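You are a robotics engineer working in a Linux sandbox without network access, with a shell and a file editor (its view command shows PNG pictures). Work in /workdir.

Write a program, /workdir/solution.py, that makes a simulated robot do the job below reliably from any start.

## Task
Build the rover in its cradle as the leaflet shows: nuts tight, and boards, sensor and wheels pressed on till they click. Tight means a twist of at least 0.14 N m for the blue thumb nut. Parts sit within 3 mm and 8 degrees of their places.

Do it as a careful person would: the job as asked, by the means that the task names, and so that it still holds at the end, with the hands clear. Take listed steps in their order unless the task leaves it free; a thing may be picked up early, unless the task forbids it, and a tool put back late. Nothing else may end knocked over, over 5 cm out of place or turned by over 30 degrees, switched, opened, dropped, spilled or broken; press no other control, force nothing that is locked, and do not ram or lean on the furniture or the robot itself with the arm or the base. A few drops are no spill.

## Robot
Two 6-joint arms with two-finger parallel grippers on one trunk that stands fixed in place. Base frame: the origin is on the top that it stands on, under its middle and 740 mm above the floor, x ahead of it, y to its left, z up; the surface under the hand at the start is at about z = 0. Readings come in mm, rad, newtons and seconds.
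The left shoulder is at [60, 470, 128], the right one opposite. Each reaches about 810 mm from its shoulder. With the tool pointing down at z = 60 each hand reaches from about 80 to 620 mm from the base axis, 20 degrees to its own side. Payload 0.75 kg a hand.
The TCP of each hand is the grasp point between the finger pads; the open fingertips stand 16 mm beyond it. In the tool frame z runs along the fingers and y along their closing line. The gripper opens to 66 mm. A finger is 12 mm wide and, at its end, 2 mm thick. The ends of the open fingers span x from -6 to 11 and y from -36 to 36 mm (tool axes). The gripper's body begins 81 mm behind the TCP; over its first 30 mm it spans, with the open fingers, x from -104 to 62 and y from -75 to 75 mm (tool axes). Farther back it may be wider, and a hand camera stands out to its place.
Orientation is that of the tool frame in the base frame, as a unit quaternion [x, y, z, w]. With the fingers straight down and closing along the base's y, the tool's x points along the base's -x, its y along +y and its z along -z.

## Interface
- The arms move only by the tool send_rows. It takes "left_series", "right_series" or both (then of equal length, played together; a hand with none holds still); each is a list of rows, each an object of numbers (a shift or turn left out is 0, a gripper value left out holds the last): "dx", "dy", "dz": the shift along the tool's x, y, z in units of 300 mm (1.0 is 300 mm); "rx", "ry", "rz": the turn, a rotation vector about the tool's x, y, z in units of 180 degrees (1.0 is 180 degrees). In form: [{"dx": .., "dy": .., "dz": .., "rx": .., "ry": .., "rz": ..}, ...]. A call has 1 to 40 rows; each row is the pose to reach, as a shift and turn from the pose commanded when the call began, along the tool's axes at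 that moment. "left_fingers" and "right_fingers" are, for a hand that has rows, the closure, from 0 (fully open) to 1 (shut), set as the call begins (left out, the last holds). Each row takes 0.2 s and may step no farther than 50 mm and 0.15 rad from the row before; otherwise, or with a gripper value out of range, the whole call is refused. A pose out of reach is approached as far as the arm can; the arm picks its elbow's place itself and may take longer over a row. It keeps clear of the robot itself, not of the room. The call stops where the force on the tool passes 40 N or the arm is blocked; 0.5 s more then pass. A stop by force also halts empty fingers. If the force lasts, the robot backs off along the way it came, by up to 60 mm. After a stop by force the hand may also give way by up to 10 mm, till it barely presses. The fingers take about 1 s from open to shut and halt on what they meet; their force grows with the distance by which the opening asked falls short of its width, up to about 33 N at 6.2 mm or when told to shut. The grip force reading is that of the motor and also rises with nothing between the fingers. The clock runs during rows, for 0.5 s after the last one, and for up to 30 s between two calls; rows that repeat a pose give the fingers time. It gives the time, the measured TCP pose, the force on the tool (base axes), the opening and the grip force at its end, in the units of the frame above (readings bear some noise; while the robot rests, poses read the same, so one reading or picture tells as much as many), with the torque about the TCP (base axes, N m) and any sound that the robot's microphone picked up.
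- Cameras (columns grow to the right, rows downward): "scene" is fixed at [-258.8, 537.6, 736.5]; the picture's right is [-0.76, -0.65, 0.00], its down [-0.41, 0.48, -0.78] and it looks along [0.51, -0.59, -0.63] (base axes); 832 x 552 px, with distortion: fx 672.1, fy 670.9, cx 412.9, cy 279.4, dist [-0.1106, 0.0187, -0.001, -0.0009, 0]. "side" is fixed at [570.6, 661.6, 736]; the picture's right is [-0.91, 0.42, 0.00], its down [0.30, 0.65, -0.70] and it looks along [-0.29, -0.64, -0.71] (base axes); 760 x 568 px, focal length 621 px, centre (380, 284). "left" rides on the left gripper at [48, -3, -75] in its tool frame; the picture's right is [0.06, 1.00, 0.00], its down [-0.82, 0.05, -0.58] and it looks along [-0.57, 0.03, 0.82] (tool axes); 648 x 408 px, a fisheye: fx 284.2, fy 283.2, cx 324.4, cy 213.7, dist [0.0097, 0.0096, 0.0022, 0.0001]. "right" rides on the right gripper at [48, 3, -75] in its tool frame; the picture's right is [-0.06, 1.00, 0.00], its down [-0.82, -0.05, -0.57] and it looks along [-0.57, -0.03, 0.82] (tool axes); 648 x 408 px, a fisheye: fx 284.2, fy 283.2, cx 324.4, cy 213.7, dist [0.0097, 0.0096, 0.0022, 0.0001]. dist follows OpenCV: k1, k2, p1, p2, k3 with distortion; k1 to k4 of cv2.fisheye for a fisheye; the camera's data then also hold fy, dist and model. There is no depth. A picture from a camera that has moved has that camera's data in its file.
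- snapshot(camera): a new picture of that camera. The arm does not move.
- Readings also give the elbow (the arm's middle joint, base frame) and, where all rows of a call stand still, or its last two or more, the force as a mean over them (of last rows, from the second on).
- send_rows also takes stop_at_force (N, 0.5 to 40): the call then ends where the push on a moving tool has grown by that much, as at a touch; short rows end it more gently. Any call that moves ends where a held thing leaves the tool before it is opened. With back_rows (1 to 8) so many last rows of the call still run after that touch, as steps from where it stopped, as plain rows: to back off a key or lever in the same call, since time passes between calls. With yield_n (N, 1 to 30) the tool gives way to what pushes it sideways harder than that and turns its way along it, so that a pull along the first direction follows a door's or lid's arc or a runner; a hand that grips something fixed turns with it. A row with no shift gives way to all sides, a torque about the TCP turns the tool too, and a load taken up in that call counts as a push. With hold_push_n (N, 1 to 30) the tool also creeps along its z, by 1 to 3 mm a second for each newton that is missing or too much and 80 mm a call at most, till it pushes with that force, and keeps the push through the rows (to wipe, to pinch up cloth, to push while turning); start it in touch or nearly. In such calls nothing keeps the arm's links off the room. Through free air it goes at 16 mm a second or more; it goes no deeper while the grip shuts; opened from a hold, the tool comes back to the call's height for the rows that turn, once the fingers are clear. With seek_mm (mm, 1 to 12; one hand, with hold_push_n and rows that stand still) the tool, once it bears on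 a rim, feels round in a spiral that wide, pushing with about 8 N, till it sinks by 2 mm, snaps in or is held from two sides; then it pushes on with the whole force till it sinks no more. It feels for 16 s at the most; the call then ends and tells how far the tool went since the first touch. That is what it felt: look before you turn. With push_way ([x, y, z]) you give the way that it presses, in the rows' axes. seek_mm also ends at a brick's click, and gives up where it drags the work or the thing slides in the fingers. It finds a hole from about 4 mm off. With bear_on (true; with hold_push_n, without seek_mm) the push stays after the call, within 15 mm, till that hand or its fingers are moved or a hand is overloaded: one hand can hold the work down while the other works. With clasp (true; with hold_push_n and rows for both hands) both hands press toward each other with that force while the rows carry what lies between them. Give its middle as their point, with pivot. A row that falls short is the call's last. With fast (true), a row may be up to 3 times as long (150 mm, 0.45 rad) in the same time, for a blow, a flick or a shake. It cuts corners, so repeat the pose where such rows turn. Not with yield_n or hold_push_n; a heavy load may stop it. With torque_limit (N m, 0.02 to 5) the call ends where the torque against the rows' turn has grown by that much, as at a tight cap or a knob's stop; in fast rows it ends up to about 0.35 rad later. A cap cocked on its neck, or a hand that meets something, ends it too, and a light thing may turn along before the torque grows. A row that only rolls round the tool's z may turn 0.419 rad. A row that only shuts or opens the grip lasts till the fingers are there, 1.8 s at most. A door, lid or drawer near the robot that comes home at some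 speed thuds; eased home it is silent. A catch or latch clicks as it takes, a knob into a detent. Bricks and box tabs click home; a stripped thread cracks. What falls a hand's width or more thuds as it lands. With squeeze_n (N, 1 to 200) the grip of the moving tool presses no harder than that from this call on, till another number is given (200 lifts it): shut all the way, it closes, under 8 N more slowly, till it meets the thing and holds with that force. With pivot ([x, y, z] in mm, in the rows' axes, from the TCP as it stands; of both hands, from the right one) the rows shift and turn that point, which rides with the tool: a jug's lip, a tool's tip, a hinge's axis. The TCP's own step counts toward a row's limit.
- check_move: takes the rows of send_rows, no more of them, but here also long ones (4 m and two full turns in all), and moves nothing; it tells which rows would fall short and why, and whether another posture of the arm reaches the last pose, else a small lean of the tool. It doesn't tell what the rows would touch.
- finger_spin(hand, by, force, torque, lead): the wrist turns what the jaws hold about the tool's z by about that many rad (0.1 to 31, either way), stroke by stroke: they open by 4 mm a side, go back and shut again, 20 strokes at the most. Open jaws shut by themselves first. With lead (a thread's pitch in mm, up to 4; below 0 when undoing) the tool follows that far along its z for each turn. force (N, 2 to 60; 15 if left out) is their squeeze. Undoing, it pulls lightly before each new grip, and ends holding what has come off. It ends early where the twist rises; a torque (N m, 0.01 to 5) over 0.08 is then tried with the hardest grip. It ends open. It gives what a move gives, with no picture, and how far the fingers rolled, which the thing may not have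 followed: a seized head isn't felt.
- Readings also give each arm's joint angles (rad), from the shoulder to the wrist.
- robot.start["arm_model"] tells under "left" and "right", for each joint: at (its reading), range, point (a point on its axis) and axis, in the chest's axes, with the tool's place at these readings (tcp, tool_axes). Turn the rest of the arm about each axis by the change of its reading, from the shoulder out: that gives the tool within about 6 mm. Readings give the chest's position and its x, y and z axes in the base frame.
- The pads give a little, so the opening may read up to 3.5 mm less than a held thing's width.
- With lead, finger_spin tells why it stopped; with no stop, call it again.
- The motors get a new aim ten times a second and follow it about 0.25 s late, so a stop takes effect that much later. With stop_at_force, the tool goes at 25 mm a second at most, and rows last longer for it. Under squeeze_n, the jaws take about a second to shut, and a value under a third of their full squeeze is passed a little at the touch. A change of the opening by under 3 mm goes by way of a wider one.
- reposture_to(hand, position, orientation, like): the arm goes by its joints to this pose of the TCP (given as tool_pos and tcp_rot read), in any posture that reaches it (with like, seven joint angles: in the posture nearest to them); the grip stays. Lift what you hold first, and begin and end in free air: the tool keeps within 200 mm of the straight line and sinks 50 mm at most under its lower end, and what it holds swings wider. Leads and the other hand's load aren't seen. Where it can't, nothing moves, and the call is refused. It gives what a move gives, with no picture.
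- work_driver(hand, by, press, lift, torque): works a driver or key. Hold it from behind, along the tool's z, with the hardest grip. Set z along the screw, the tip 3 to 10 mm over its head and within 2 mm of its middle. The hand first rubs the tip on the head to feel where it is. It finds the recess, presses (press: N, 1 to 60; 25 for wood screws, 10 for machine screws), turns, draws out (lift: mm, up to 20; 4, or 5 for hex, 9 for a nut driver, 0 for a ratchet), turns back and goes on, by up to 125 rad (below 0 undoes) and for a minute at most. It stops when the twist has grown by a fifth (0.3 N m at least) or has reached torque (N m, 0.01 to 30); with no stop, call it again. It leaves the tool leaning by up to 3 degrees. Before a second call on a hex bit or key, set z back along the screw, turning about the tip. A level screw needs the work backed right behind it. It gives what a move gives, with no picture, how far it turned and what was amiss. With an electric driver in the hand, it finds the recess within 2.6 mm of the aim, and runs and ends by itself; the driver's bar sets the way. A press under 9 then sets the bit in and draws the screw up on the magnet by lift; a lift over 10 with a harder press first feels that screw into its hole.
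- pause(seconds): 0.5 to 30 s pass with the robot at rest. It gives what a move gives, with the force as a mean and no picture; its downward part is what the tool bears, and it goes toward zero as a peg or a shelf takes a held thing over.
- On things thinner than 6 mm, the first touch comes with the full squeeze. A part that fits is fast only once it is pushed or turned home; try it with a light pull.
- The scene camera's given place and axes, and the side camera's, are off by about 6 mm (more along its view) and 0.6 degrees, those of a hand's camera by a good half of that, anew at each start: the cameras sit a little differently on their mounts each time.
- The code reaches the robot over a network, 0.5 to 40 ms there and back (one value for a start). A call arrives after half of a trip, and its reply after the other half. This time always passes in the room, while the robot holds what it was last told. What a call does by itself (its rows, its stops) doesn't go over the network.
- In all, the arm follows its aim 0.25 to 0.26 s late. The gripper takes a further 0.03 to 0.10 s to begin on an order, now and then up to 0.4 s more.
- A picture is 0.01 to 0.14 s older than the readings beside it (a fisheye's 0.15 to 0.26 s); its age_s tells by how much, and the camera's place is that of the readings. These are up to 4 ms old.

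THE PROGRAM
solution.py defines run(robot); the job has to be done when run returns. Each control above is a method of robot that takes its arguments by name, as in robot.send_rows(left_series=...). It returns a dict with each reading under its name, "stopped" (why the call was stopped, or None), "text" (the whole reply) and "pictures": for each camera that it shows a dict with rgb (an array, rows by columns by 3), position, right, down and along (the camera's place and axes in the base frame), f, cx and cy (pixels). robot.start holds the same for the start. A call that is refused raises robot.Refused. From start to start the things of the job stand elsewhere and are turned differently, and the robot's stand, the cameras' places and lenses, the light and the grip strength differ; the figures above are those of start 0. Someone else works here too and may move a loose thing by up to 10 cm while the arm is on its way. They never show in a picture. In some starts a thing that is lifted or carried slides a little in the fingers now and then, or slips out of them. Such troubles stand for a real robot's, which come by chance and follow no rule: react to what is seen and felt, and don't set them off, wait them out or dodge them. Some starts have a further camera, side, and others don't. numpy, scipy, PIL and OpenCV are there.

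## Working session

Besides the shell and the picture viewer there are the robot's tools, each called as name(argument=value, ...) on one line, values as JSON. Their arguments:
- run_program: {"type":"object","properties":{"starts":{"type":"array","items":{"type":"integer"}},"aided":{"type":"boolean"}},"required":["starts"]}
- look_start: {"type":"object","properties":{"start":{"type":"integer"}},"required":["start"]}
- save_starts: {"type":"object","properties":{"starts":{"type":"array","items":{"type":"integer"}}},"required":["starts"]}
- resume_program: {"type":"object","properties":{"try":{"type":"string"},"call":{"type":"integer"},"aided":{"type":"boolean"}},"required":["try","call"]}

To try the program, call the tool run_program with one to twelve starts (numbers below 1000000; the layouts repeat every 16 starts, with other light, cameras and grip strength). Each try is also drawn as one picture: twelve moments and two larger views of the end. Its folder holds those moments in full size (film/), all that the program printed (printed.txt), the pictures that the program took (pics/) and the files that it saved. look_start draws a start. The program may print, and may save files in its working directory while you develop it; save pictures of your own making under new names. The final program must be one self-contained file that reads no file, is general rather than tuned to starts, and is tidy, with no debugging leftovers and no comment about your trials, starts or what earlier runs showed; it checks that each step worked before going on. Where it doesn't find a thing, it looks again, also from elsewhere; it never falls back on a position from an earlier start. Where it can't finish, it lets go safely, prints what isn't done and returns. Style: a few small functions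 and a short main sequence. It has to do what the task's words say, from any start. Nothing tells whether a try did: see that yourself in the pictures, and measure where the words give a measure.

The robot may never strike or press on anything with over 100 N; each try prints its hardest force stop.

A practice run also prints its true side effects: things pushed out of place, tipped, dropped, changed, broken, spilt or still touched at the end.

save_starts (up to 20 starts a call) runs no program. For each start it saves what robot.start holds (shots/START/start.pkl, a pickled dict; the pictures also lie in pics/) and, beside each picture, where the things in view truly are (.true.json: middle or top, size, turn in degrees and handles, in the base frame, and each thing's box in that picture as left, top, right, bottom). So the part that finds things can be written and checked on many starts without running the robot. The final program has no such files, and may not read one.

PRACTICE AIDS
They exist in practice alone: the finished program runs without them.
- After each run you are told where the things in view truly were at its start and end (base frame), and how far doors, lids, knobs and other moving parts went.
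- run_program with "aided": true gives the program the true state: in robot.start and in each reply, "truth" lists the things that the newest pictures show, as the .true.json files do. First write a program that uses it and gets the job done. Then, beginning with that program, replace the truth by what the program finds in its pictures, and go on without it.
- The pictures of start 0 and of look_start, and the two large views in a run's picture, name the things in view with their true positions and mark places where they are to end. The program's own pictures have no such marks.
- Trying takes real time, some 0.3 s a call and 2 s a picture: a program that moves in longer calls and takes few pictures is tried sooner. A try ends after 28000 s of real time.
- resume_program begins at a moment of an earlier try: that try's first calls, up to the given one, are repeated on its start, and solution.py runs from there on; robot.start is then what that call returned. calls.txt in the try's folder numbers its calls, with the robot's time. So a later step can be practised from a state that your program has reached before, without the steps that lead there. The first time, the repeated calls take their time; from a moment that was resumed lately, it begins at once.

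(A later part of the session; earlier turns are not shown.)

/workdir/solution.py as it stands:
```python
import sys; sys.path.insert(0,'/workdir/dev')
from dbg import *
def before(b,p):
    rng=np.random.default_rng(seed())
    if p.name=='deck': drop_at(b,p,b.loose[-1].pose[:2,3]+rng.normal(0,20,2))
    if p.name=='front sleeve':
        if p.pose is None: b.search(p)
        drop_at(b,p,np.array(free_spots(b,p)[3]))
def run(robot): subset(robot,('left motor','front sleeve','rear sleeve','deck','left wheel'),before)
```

run_program(starts=[1,2,5,7,10,15], aided=true)

```text
start 1: the program ran to its end; ended at 1463 s after 727 calls; force stops 0; side effects: none; picture: runs/056_start1/film.png
truly, at the start (base frame, mm): gear motor middle [172.0, 85.0, 11.0], turned -145.0 degrees; spacer sleeve middle [196.0, -79.0, 11.0], turned -45.0 degrees; gear motor middle [157.0, -192.0, 11.0], turned 9.0 degrees; spacer sleeve middle [483.0, 79.0, 11.0], turned -44.0 degrees; battery pack middle [91.0, 8.0, 9.0], turned 155.0 degrees; rover deck middle [382.0, 359.0, 10.0], turned -126.0 degrees; rover wheel middle [390.0, 185.0, 27.0], turned 0.0 degrees; blue thumb nut middle [580.0, -146.0, 7.0], turned -177.0 degrees; rover wheel middle [390.0, -205.0, 27.0], turned 0.0 degrees; blue thumb nut middle [416.0, 89.0, 7.0], turned -123.0 degrees; rover controller board middle [183.0, -296.0, 5.0], turned 17.0 degrees; motor shield middle [400.0, -117.0, 10.0], turned -163.0 degrees; distance sensor middle [459.0, 165.0, 14.0], turned 106.0 degrees; rover chassis middle [339.0, -10.0, 45.0], turned -90.0 degrees; rover leaflet middle [656.0, 113.0, 133.0], turned -90.0 degrees
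truly, at the end (base frame, mm): gear motor middle [377.0, 41.0, 45.0], turned 90.0 degrees; spacer sleeve middle [184.0, -24.0, 6.0], turned -91.0 degrees; gear motor middle [157.0, -192.0, 11.0], turned 9.0 degrees; spacer sleeve middle [407.0, -10.0, 45.0], turned -49.0 degrees; battery pack middle [91.0, 8.0, 9.0], turned 155.0 degrees; rover deck middle [334.0, 127.0, 10.0], turned -130.0 degrees; rover wheel middle [398.0, 59.0, 42.0], turned -43.0 degrees; blue thumb nut middle [580.0, -146.0, 7.0], turned -177.0 degrees; rover wheel middle [390.0, -205.0, 27.0], turned 0.0 degrees; blue thumb nut middle [417.0, 90.0, 7.0], turned -123.0 degrees; rover controller board middle [183.0, -296.0, 5.0], turned 17.0 degrees; motor shield middle [400.0, -117.0, 10.0], turned -163.0 degrees; distance sensor middle [459.0, 165.0, 14.0], turned 106.0 degrees; rover chassis middle [338.0, -10.0, 45.0], turned -90.0 degrees; rover leaflet middle [656.0, 113.0, 133.0], turned -90.0 degrees
truly, parts that move: door lever turns from 0 (shut) to 40 (open) degrees: -0 at the start, -0 to -0 on the way, -0 at the end

start 2: the program ran to its end; ended at 569 s after 286 calls; force stops 0; side effects: none; picture: runs/056_start2/film.png
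truly, at the start (base frame, mm): gear motor middle [227.0, 213.0, 11.0], turned 166.0 degrees; spacer sleeve middle [190.0, -80.0, 11.0], turned 69.0 degrees; gear motor middle [97.0, -38.0, 11.0], turned 24.0 degrees; spacer sleeve middle [57.0, 114.0, 11.0], turned 89.0 degrees; battery pack middle [232.0, 344.0, 9.0], turned 87.0 degrees; rover deck middle [427.0, 375.0, 15.0], turned -12.0 degrees; rover wheel middle [340.0, 235.0, 27.0], turned 0.0 degrees; blue thumb nut middle [124.0, -257.0, 7.0], turned 73.0 degrees; rover wheel middle [340.0, -155.0, 27.0], turned 0.0 degrees; blue thumb nut middle [416.0, -154.0, 7.0], turned 26.0 degrees; rover controller board middle [180.0, -169.0, 5.0], turned 160.0 degrees; motor shield middle [373.0, -301.0, 10.0], turned 95.0 degrees; distance sensor middle [400.0, -63.0, 14.0], turned -59.0 degrees; rover chassis middle [288.0, 40.0, 45.0], turned -90.0 degrees; rover leaflet middle [606.0, 46.0, 133.0], turned -89.0 degrees
truly, at the end (base frame, mm): gear motor middle [327.0, 89.0, 45.0], turned 91.0 degrees; spacer sleeve middle [241.0, 41.0, 45.0], turned 8.0 degrees; gear motor middle [97.0, -38.0, 11.0], turned 24.0 degrees; spacer sleeve middle [358.0, 39.0, 45.0], turned 90.0 degrees; battery pack middle [232.0, 344.0, 9.0], turned 87.0 degrees; rover deck middle [300.0, 39.0, 63.0], turned -91.0 degrees; rover wheel middle [349.0, 108.0, 45.0], turned 2.0 degrees; blue thumb nut middle [124.0, -257.0, 7.0], turned 73.0 degrees; rover wheel middle [340.0, -155.0, 27.0], turned 0.0 degrees; blue thumb nut middle [416.0, -154.0, 7.0], turned 26.0 degrees; rover controller board middle [180.0, -169.0, 5.0], turned 160.0 degrees; motor shield middle [373.0, -301.0, 10.0], turned 95.0 degrees; distance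 sensor middle [400.0, -63.0, 14.0], turned -59.0 degrees; rover chassis middle [288.0, 40.0, 45.0], turned -91.0 degrees; rover leaflet middle [606.0, 46.0, 133.0], turned -89.0 degrees

start 5: the program ran to its end; ended at 716 s after 385 calls; force stops 0; side effects: none; picture: runs/056_start5/film.png
truly, at the start (base frame, mm): gear motor middle [170.0, 76.0, 11.0], turned 165.0 degrees; spacer sleeve middle [94.0, -123.0, 11.0], turned 23.0 degrees; gear motor middle [245.0, -281.0, 11.0], turned -32.0 degrees; spacer sleeve middle [310.0, 114.0, 11.0], turned -32.0 degrees; battery pack middle [454.0, 54.0, 9.0], turned -179.0 degrees; rover deck middle [403.0, 287.0, 16.0], turned 66.0 degrees; rover wheel middle [390.0, 135.0, 27.0], turned 0.0 degrees; blue thumb nut middle [482.0, -210.0, 7.0], turned -50.0 degrees; rover wheel middle [390.0, -255.0, 27.0], turned 0.0 degrees; blue thumb nut middle [438.0, -149.0, 7.0], turned -79.0 degrees; rover controller board middle [243.0, -433.0, 5.0], turned 45.0 degrees; motor shield middle [275.0, -192.0, 10.0], turned -87.0 degrees; distance sensor middle [379.0, -405.0, 14.0], turned 28.0 degrees; rover chassis middle [339.0, -60.0, 45.0], turned -90.0 degrees; rover leaflet middle [657.0, 73.0, 133.0], turned -90.0 degrees
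truly, at the end (base frame, mm): gear motor middle [376.0, -10.0, 45.0], turned 92.0 degrees; spacer sleeve middle [292.0, -60.0, 45.0], turned 51.0 degrees; gear motor middle [245.0, -281.0, 11.0], turned -32.0 degrees; spacer sleeve middle [407.0, -58.0, 45.0], turned -101.0 degrees; battery pack middle [454.0, 54.0, 9.0], turned -180.0 degrees; rover deck middle [350.0, -60.0, 63.0], turned -89.0 degrees; rover wheel middle [397.0, 9.0, 45.0], turned 5.0 degrees; blue thumb nut middle [482.0, -210.0, 7.0], turned -50.0 degrees; rover wheel middle [390.0, -255.0, 27.0], turned 0.0 degrees; blue thumb nut middle [438.0, -149.0, 7.0], turned -79.0 degrees; rover controller board middle [243.0, -433.0, 5.0], turned 45.0 degrees; motor shield middle [275.0, -192.0, 10.0], turned -87.0 degrees; distance sensor middle [379.0, -405.0, 14.0], turned 28.0 degrees; rover chassis middle [338.0, -60.0, 45.0], turned -89.0 degrees; rover leaflet middle [657.0, 73.0, 133.0], turned -90.0 degrees

start 7: the program ran to its end; ended at 564 s after 291 calls; force stops 0; side effects: none; picture: runs/056_start7/film.png
truly, at the start (base frame, mm): gear motor middle [155.0, 204.0, 11.0], turned 145.0 degrees; spacer sleeve middle [448.0, -151.0, 11.0], turned -23.0 degrees; gear motor middle [171.0, -225.0, 11.0], turned 26.0 degrees; spacer sleeve middle [267.0, 116.0, 11.0], turned -162.0 degrees; battery pack middle [184.0, -132.0, 9.0], turned 158.0 degrees; rover deck middle [330.0, 371.0, 13.0], turned -36.0 degrees; rover wheel middle [340.0, 185.0, 27.0], turned 0.0 degrees; blue thumb nut middle [165.0, 64.0, 7.0], turned -28.0 degrees; rover wheel middle [340.0, -205.0, 27.0], turned 0.0 degrees; blue thumb nut middle [273.0, -147.0, 7.0], turned -144.0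 degrees; rover controller board middle [-11.0, -283.0, 5.0], turned 25.0 degrees; motor shield middle [348.0, -345.0, 10.0], turned -42.0 degrees; distance sensor middle [436.0, 29.0, 14.0], turned 148.0 degrees; rover chassis middle [289.0, -10.0, 45.0], turned -90.0 degrees; rover leaflet middle [585.0, -53.0, 133.0], turned -93.0 degrees
truly, at the end (base frame, mm): gear motor middle [328.0, 39.0, 45.0], turned 90.0 degrees; spacer sleeve middle [242.0, -10.0, 45.0], turned 127.0 degrees; gear motor middle [171.0, -225.0, 11.0], turned 26.0 degrees; spacer sleeve middle [358.0, -10.0, 45.0], turned -164.0 degrees; battery pack middle [184.0, -132.0, 9.0], turned 158.0 degrees; rover deck middle [301.0, -11.0, 63.0], turned -90.0 degrees; rover wheel middle [350.0, 58.0, 45.0], turned 7.0 degrees; blue thumb nut middle [165.0, 64.0, 7.0], turned -28.0 degrees; rover wheel middle [340.0, -205.0, 27.0], turned 0.0 degrees; blue thumb nut middle [273.0, -147.0, 7.0], turned -144.0 degrees; rover controller board middle [-11.0, -283.0, 5.0], turned 25.0 degrees; motor shield middle [348.0, -345.0, 10.0], turned -42.0 degrees; distance sensor middle [436.0, 29.0, 14.0], turned 148.0 degrees; rover chassis middle [289.0, -10.0, 45.0], turned -90.0 degrees; rover leaflet middle [585.0, -53.0, 133.0], turned -93.0 degrees

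start 10: the program ran to its end; ended at 1635 s after 767 calls; force stops 0; side effects: none; picture: runs/056_start10/film.png
truly, at the start (base frame, mm): gear motor middle [154.0, 191.0, 11.0], turned -172.0 degrees; spacer sleeve middle [324.0, -43.0, 11.0], turned 175.0 degrees; gear motor middle [29.0, -201.0, 11.0], turned -10.0 degrees; spacer sleeve middle [39.0, 239.0, 11.0], turned 104.0 degrees; battery pack middle [-12.0, 108.0, 9.0], turned 17.0 degrees; rover deck middle [271.0, 341.0, 15.0], turned -27.0 degrees; rover wheel middle [240.0, 185.0, 27.0], turned 0.0 degrees; blue thumb nut middle [328.0, 140.0, 7.0], turned -57.0 degrees; rover wheel middle [240.0, -205.0, 27.0], turned 0.0 degrees; blue thumb nut middle [201.0, 136.0, 7.0], turned 162.0 degrees; rover controller board middle [15.0, -321.0, 5.0], turned -23.0 degrees; motor shield middle [145.0, -290.0, 10.0], turned -81.0 degrees; distance sensor middle [312.0, -332.0, 14.0], turned -127.0 degrees; rover chassis middle [189.0, -10.0, 45.0], turned -90.0 degrees; rover leaflet middle [478.0, 35.0, 133.0], turned -86.0 degrees
truly, at the end (base frame, mm): gear motor middle [239.0, 21.0, 51.0], turned 166.0 degrees; spacer sleeve middle [125.0, 187.0, 6.0], turned 153.0 degrees; gear motor middle [29.0, -201.0, 11.0], turned -10.0 degrees; spacer sleeve middle [257.0, -35.0, 51.0], turned 162.0 degrees; battery pack middle [-12.0, 108.0, 9.0], turned 17.0 degrees; rover deck middle [200.0, -3.0, 69.0], turned -89.0 degrees; rover wheel middle [240.0, 181.0, 29.0], turned 34.0 degrees; blue thumb nut middle [328.0, 140.0, 7.0], turned -57.0 degrees; rover wheel middle [240.0, -205.0, 27.0], turned 0.0 degrees; blue thumb nut middle [201.0, 136.0, 7.0], turned 162.0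 degrees; rover controller board middle [15.0, -321.0, 5.0], turned -23.0 degrees; motor shield middle [145.0, -290.0, 10.0], turned -81.0 degrees; distance sensor middle [312.0, -332.0, 14.0], turned -127.0 degrees; rover chassis middle [189.0, -18.0, 51.0], turned -104.0 degrees; rover leaflet middle [478.0, 35.0, 133.0], turned -86.0 degrees

start 15: the program ran to its end; ended at 608 s after 308 calls; force stops 0; side effects: none; picture: runs/056_start15/film.png
truly, at the start (base frame, mm): gear motor middle [106.0, 37.0, 11.0], turned -154.0 degrees; spacer sleeve middle [243.0, 72.0, 11.0], turned 37.0 degrees; gear motor middle [156.0, -156.0, 11.0], turned 9.0 degrees; spacer sleeve middle [342.0, 46.0, 11.0], turned -82.0 degrees; battery pack middle [453.0, -17.0, 9.0], turned 153.0 degrees; rover deck middle [246.0, 236.0, 14.0], turned 104.0 degrees; rover wheel middle [340.0, 135.0, 27.0], turned 0.0 degrees; blue thumb nut middle [155.0, -348.0, 7.0], turned 139.0 degrees; rover wheel middle [340.0, -255.0, 27.0], turned 0.0 degrees; blue thumb nut middle [499.0, -343.0, 7.0], turned 169.0 degrees; rover controller board middle [243.0, -277.0, 5.0], turned -139.0 degrees; motor shield middle [309.0, -461.0, 10.0], turned 179.0 degrees; distance sensor middle [413.0, -297.0, 14.0], turned 121.0 degrees; rover chassis middle [289.0, -60.0, 45.0], turned -90.0 degrees; rover leaflet middle [615.0, 34.0, 133.0], turned -91.0 degrees
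truly, at the end (base frame, mm): gear motor middle [326.0, -10.0, 45.0], turned 92.0 degrees; spacer sleeve middle [242.0, -60.0, 45.0], turned 78.0 degrees; gear motor middle [156.0, -156.0, 11.0], turned 9.0 degrees; spacer sleeve middle [358.0, -59.0, 45.0], turned -77.0 degrees; battery pack middle [453.0, -17.0, 9.0], turned 153.0 degrees; rover deck middle [300.0, -59.0, 63.0], turned -89.0 degrees; rover wheel middle [347.0, 9.0, 45.0], turned 5.0 degrees; blue thumb nut middle [155.0, -348.0, 7.0], turned 139.0 degrees; rover wheel middle [340.0, -255.0, 27.0], turned 0.0 degrees; blue thumb nut middle [499.0, -343.0, 7.0], turned 169.0 degrees; rover controller board middle [243.0, -277.0, 5.0], turned -139.0 degrees; motor shield middle [309.0, -461.0, 10.0], turned 179.0 degrees; distance sensor middle [413.0, -297.0, 14.0], turned 121.0 degrees; rover chassis middle [288.0, -60.0, 45.0], turned -89.0 degrees; rover leaflet middle [615.0, 34.0, 133.0], turned -91.0 degrees
```

```bash
cd /workdir/runs; for d in 056*; do echo == $d; grep -E "DROP|around|^The|Gave|inject|Error|wheel (left|right)" $d/log.txt | grep -v truth | cut -c1-170 | head -16; done
```

```text
== 056_start1
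131/50 around 0.99 [100.8 -103.6 115.1] [174.7 -21.0 2.9] [174.7 -21.0 2.9 125.6 5.6 122.3]
131/50 DROPPED front sleeve [100.0 -100.0] [('sleeve', 184, -24, 6, 90), (' motor', 157, -192, 11, 90), ('y pack', 91, 8, 9, 0)]
The front sleeve: no arm can bring it to its place.
141/52 around 0.99 [174.7 -21.0 2.9] [173.0 -24.1 4.1] [173.0 -24.1 4.1 -133.5 6.0 -118.0]
The front sleeve: no arm can bring it to its place.
151/54 around 0.97 [173.0 -24.1 4.1] [172.7 -24.1 4.3] [172.7 -24.1 4.3 -131.5 8.7 -118.0]
The front sleeve: no arm can bring it to its place.
161/56 around 0.97 [172.7 -24.1 4.3] [172.9 -24.1 3.8] [172.9 -24.1 3.8 -131.1 8.7 -118.5]
The front sleeve: no arm can bring it to its place.
171/58 around 0.96 [172.9 -24.1 3.8] [172.8 -23.8 4.9] [172.8 -23.8 4.9 133.0 0.3 118.1]
The front sleeve: no arm can bring it to its place.
181/60 around 0.98 [172.8 -23.8 4.9] [172.9 -24.0 4.0] [172.9 -24.0 4.0 -134.0 3.4 -120.1]
The front sleeve: no arm can bring it to its place.
191/62 around 0.98 [172.9 -24.0 4.0] [172.8 -24.0 4.4] [172.8 -24.0 4.4 -132.1 7.6 -118.5]
The front sleeve: no arm can bring it to its place.
Gave up the front sleeve could not be mounted
== 056_start10
126/48 around 1.00 [92.3 101.3 114.5] [130.4 175.2 5.3] [130.4 175.2 5.3 -92.0 -56.7 -88.9]
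126/48 DROPPED front sleeve [100.0 100.0] [('sleeve', 125, 187, 6, 90), ('y pack', -12, 108, 9, 0), ('mb nut', 201, 136, 7, 0)]
The front sleeve: it is not where it was.
141/52 around 0.98 [131.0 175.2 4.3] [131.2 175.9 2.9] [131.2 175.9 2.9 -92.1 -57.8 -89.5]
The front sleeve: it is not where it was.
156/56 around 0.96 [129.1 173.2 3.6] [130.8 175.6 3.5] [130.8 175.6 3.5 -90.5 -60.9 -92.3]
The front sleeve: it is not where it was.
171/60 around 0.94 [130.0 174.8 3.9] [131.3 175.8 3.2] [131.3 175.8 3.2 -90.0 -63.3 -93.3]
The front sleeve: it is not where it was.
187/64 around 0.95 [129.6 174.0 3.8] [131.0 175.6 3.3] [131.0 175.6 3.3 -94.1 -49.5 -82.3]
The front sleeve: it is not where it was.
203/68 around 0.94 [130.2 173.2 3.7] [131.0 175.6 4.1] [131.0 175.6 4.1 -90.2 -63.4 -92.2]
The front sleeve: it is not where it was.
219/72 around 0.92 [130.2 174.0 3.9] [131.0 175.5 4.3] [131.0 175.5 4.3 -89.9 -64.4 -92.8]
The front sleeve: it is not where it was.
Gave up the front sleeve could not be mounted
== 056_start15
127/48 around 0.97 [141.4 -60.8 113.2] [141.4 -59.4 -1.1] [141.7 -59.9 -0.6 -0.2 0.0 4.9]
127/48 DROPPED front sleeve [140.0 -60.0] [('sleeve', 140, -60, 11, 0), (' motor', 156, -156, 11, 90)]
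The rear sleeve: it is not where it was.
180/66 around 0.00 [343.8 46.2 -0.8] [343.8 46.2 -0.8] [421.1 4.2 -0.1 0.1 0.1 -0.3]
244/85 around 0.85 [315.7 106.6 127.4] [303.3 97.0 34.8] [303.3 97.0 34.8 33.4 19.4 -163.8]
244/85 DROPPED deck [314.3 105.5] [(' motor', 328, -11, 45, 90), ('r deck', 299, 95, 40, 26), (' wheel', 340, 135, 27, 90)]
278/93 left wheel left 6.36 10.47 0 [342.9 124.2 26.0] [-0.0 -90.0 -0.0]
== 056_start2
120/45 around 0.58 [93.6 100.1 120.3] [94.2 99.3 -1.7] [93.9 99.8 -0.4 -0.1 0.1 0.4]
120/45 DROPPED front sleeve [100.0 100.0] [('sleeve', 97, 99, 11, 0), ('sleeve', 57, 114, 11, 0)]
221/80 around 0.91 [333.4 211.0 123.8] [339.4 185.9 34.7] [339.5 185.9 34.4 20.2 -23.8 81.5]
221/80 DROPPED deck [338.4 219.0] [('r deck', 344, 180, 39, 29), (' wheel', 340, 235, 28, 90)]
267/97 left wheel left 6.03 9.27 0 [334.6 229.5 26.3] [-0.0 -90.0 -0.0]
== 056_start5
129/49 around 0.48 [136.4 14.9 115.9] [137.2 15.7 -1.4] [137.0 15.8 -0.7 -0.0 0.0 -3.7]
129/49 DROPPED front sleeve [140.0 20.0] [('sleeve', 142, 17, 11, 0)]
257/80 around 0.97 [367.2 99.4 128.7] [339.0 88.6 1.0] [339.0 88.6 1.0 0.4 0.2 140.0]
257/80 DROPPED deck [369.6 103.3] [(' motor', 376, -10, 45, 90), ('y pack', 454, 54, 9, 0), ('r deck', 345, 88, 7, 0), (' wheel', 390, 135, 27, 90)]
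319/98 left wheel left 7.05 10.83 0 [385.7 129.8 25.5] [0.0 -80.0 0.0]
The left wheel: it did not click.
362/107 around 0.92 [385.1 126.1 28.5] [384.6 127.1 26.5] [384.8 125.4 27.5 -68.7 -68.9 -69.5]
365/107 left wheel left 6.94 10.83 0 [384.8 125.4 27.5] [0.0 -80.0 0.0]
== 056_start7
inject failed it is not where it was
inject failed it is not where it was
The deck: it is not where it was.
200/72 around 0.93 [340.1 371.1 8.4] [416.1 405.5 1.8] [416.0 405.8 2.4 0.6 -0.2 56.7]
The deck: the left arm was stopped.
219/76 around 0.93 [393.3 91.6 131.4] [397.3 103.8 0.9] [397.3 103.8 1.0 0.1 -0.1 16.6]
259/90 left wheel left 6.20 9.70 0 [349.9 175.4 27.8] [-0.0 -90.0 -0.0]
```

```bash
cd /workdir; ls dev dev/src; wc -l dev/src/*; cat dev/final.py dev/whole.py dev/build.sh dev/rep.sh
```

```text
dev:
__pycache__
asm.pkl
build.sh
cal2.py
cal_a.py
cal_c.py
cal_c2.py
cal_f.py
cal_p.py
ch.pkl
chk.py
dbg.py
ed.py
ex.py
final.py
lay.py
lib.py
m.png
m2.png
mc.pkl
rep.sh
rover.py
sc.py
src
src_055
t1.py
t2.py
t3.py
t4.py
t5.py
t6.py
tools.py
vis.py
whole.py

dev/src:
1_geometry.py
2_view.py
3_parts.py
4_arm.py
5_bench.py
6_plan.py
7_skills.py
  170 dev/src/1_geometry.py
  190 dev/src/2_view.py
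  190 dev/src/3_parts.py
  222 dev/src/4_arm.py
  182 dev/src/5_bench.py
   98 dev/src/6_plan.py
  305 dev/src/7_skills.py
 1357 total
import re
s=open('/workdir/dev/rover.py').read()
s=''.join(l for l in s.splitlines(True) if not l.strip().startswith('log('))
s=s.replace("held, seen = arm.opening, []","held = arm.opening")
assert 'log(' not in s.replace('np.log(','')
compile(s,'solution.py','exec')
open('/workdir/solution.py','w').write(s); print(len(s.splitlines()),'lines')
import sys; sys.path.insert(0,'/workdir/dev')
from dbg import *
def run(robot): whole(robot)
#!/bin/sh
cd /workdir/dev; cat src/*.py > rover.py
python3 chk.py rover.py | grep -v "cast"
#!/bin/sh
# short report of a batch
for d in /workdir/runs/$1_start*; do echo "== $(basename $d) done $(grep -c "SAVE done" $d/log.txt) $(grep SAVE $d/log.txt | tail -1 | sed "s,.* ,,") $(tail -1 $d/log.txt)"; grep -E "^The |^Gave|Error|  ! " $d/log.txt | grep -vE "'heard': 'snap'}|torque" | cut -c1-${2:-150} | uniq -c | head -${3:-8}; done
```

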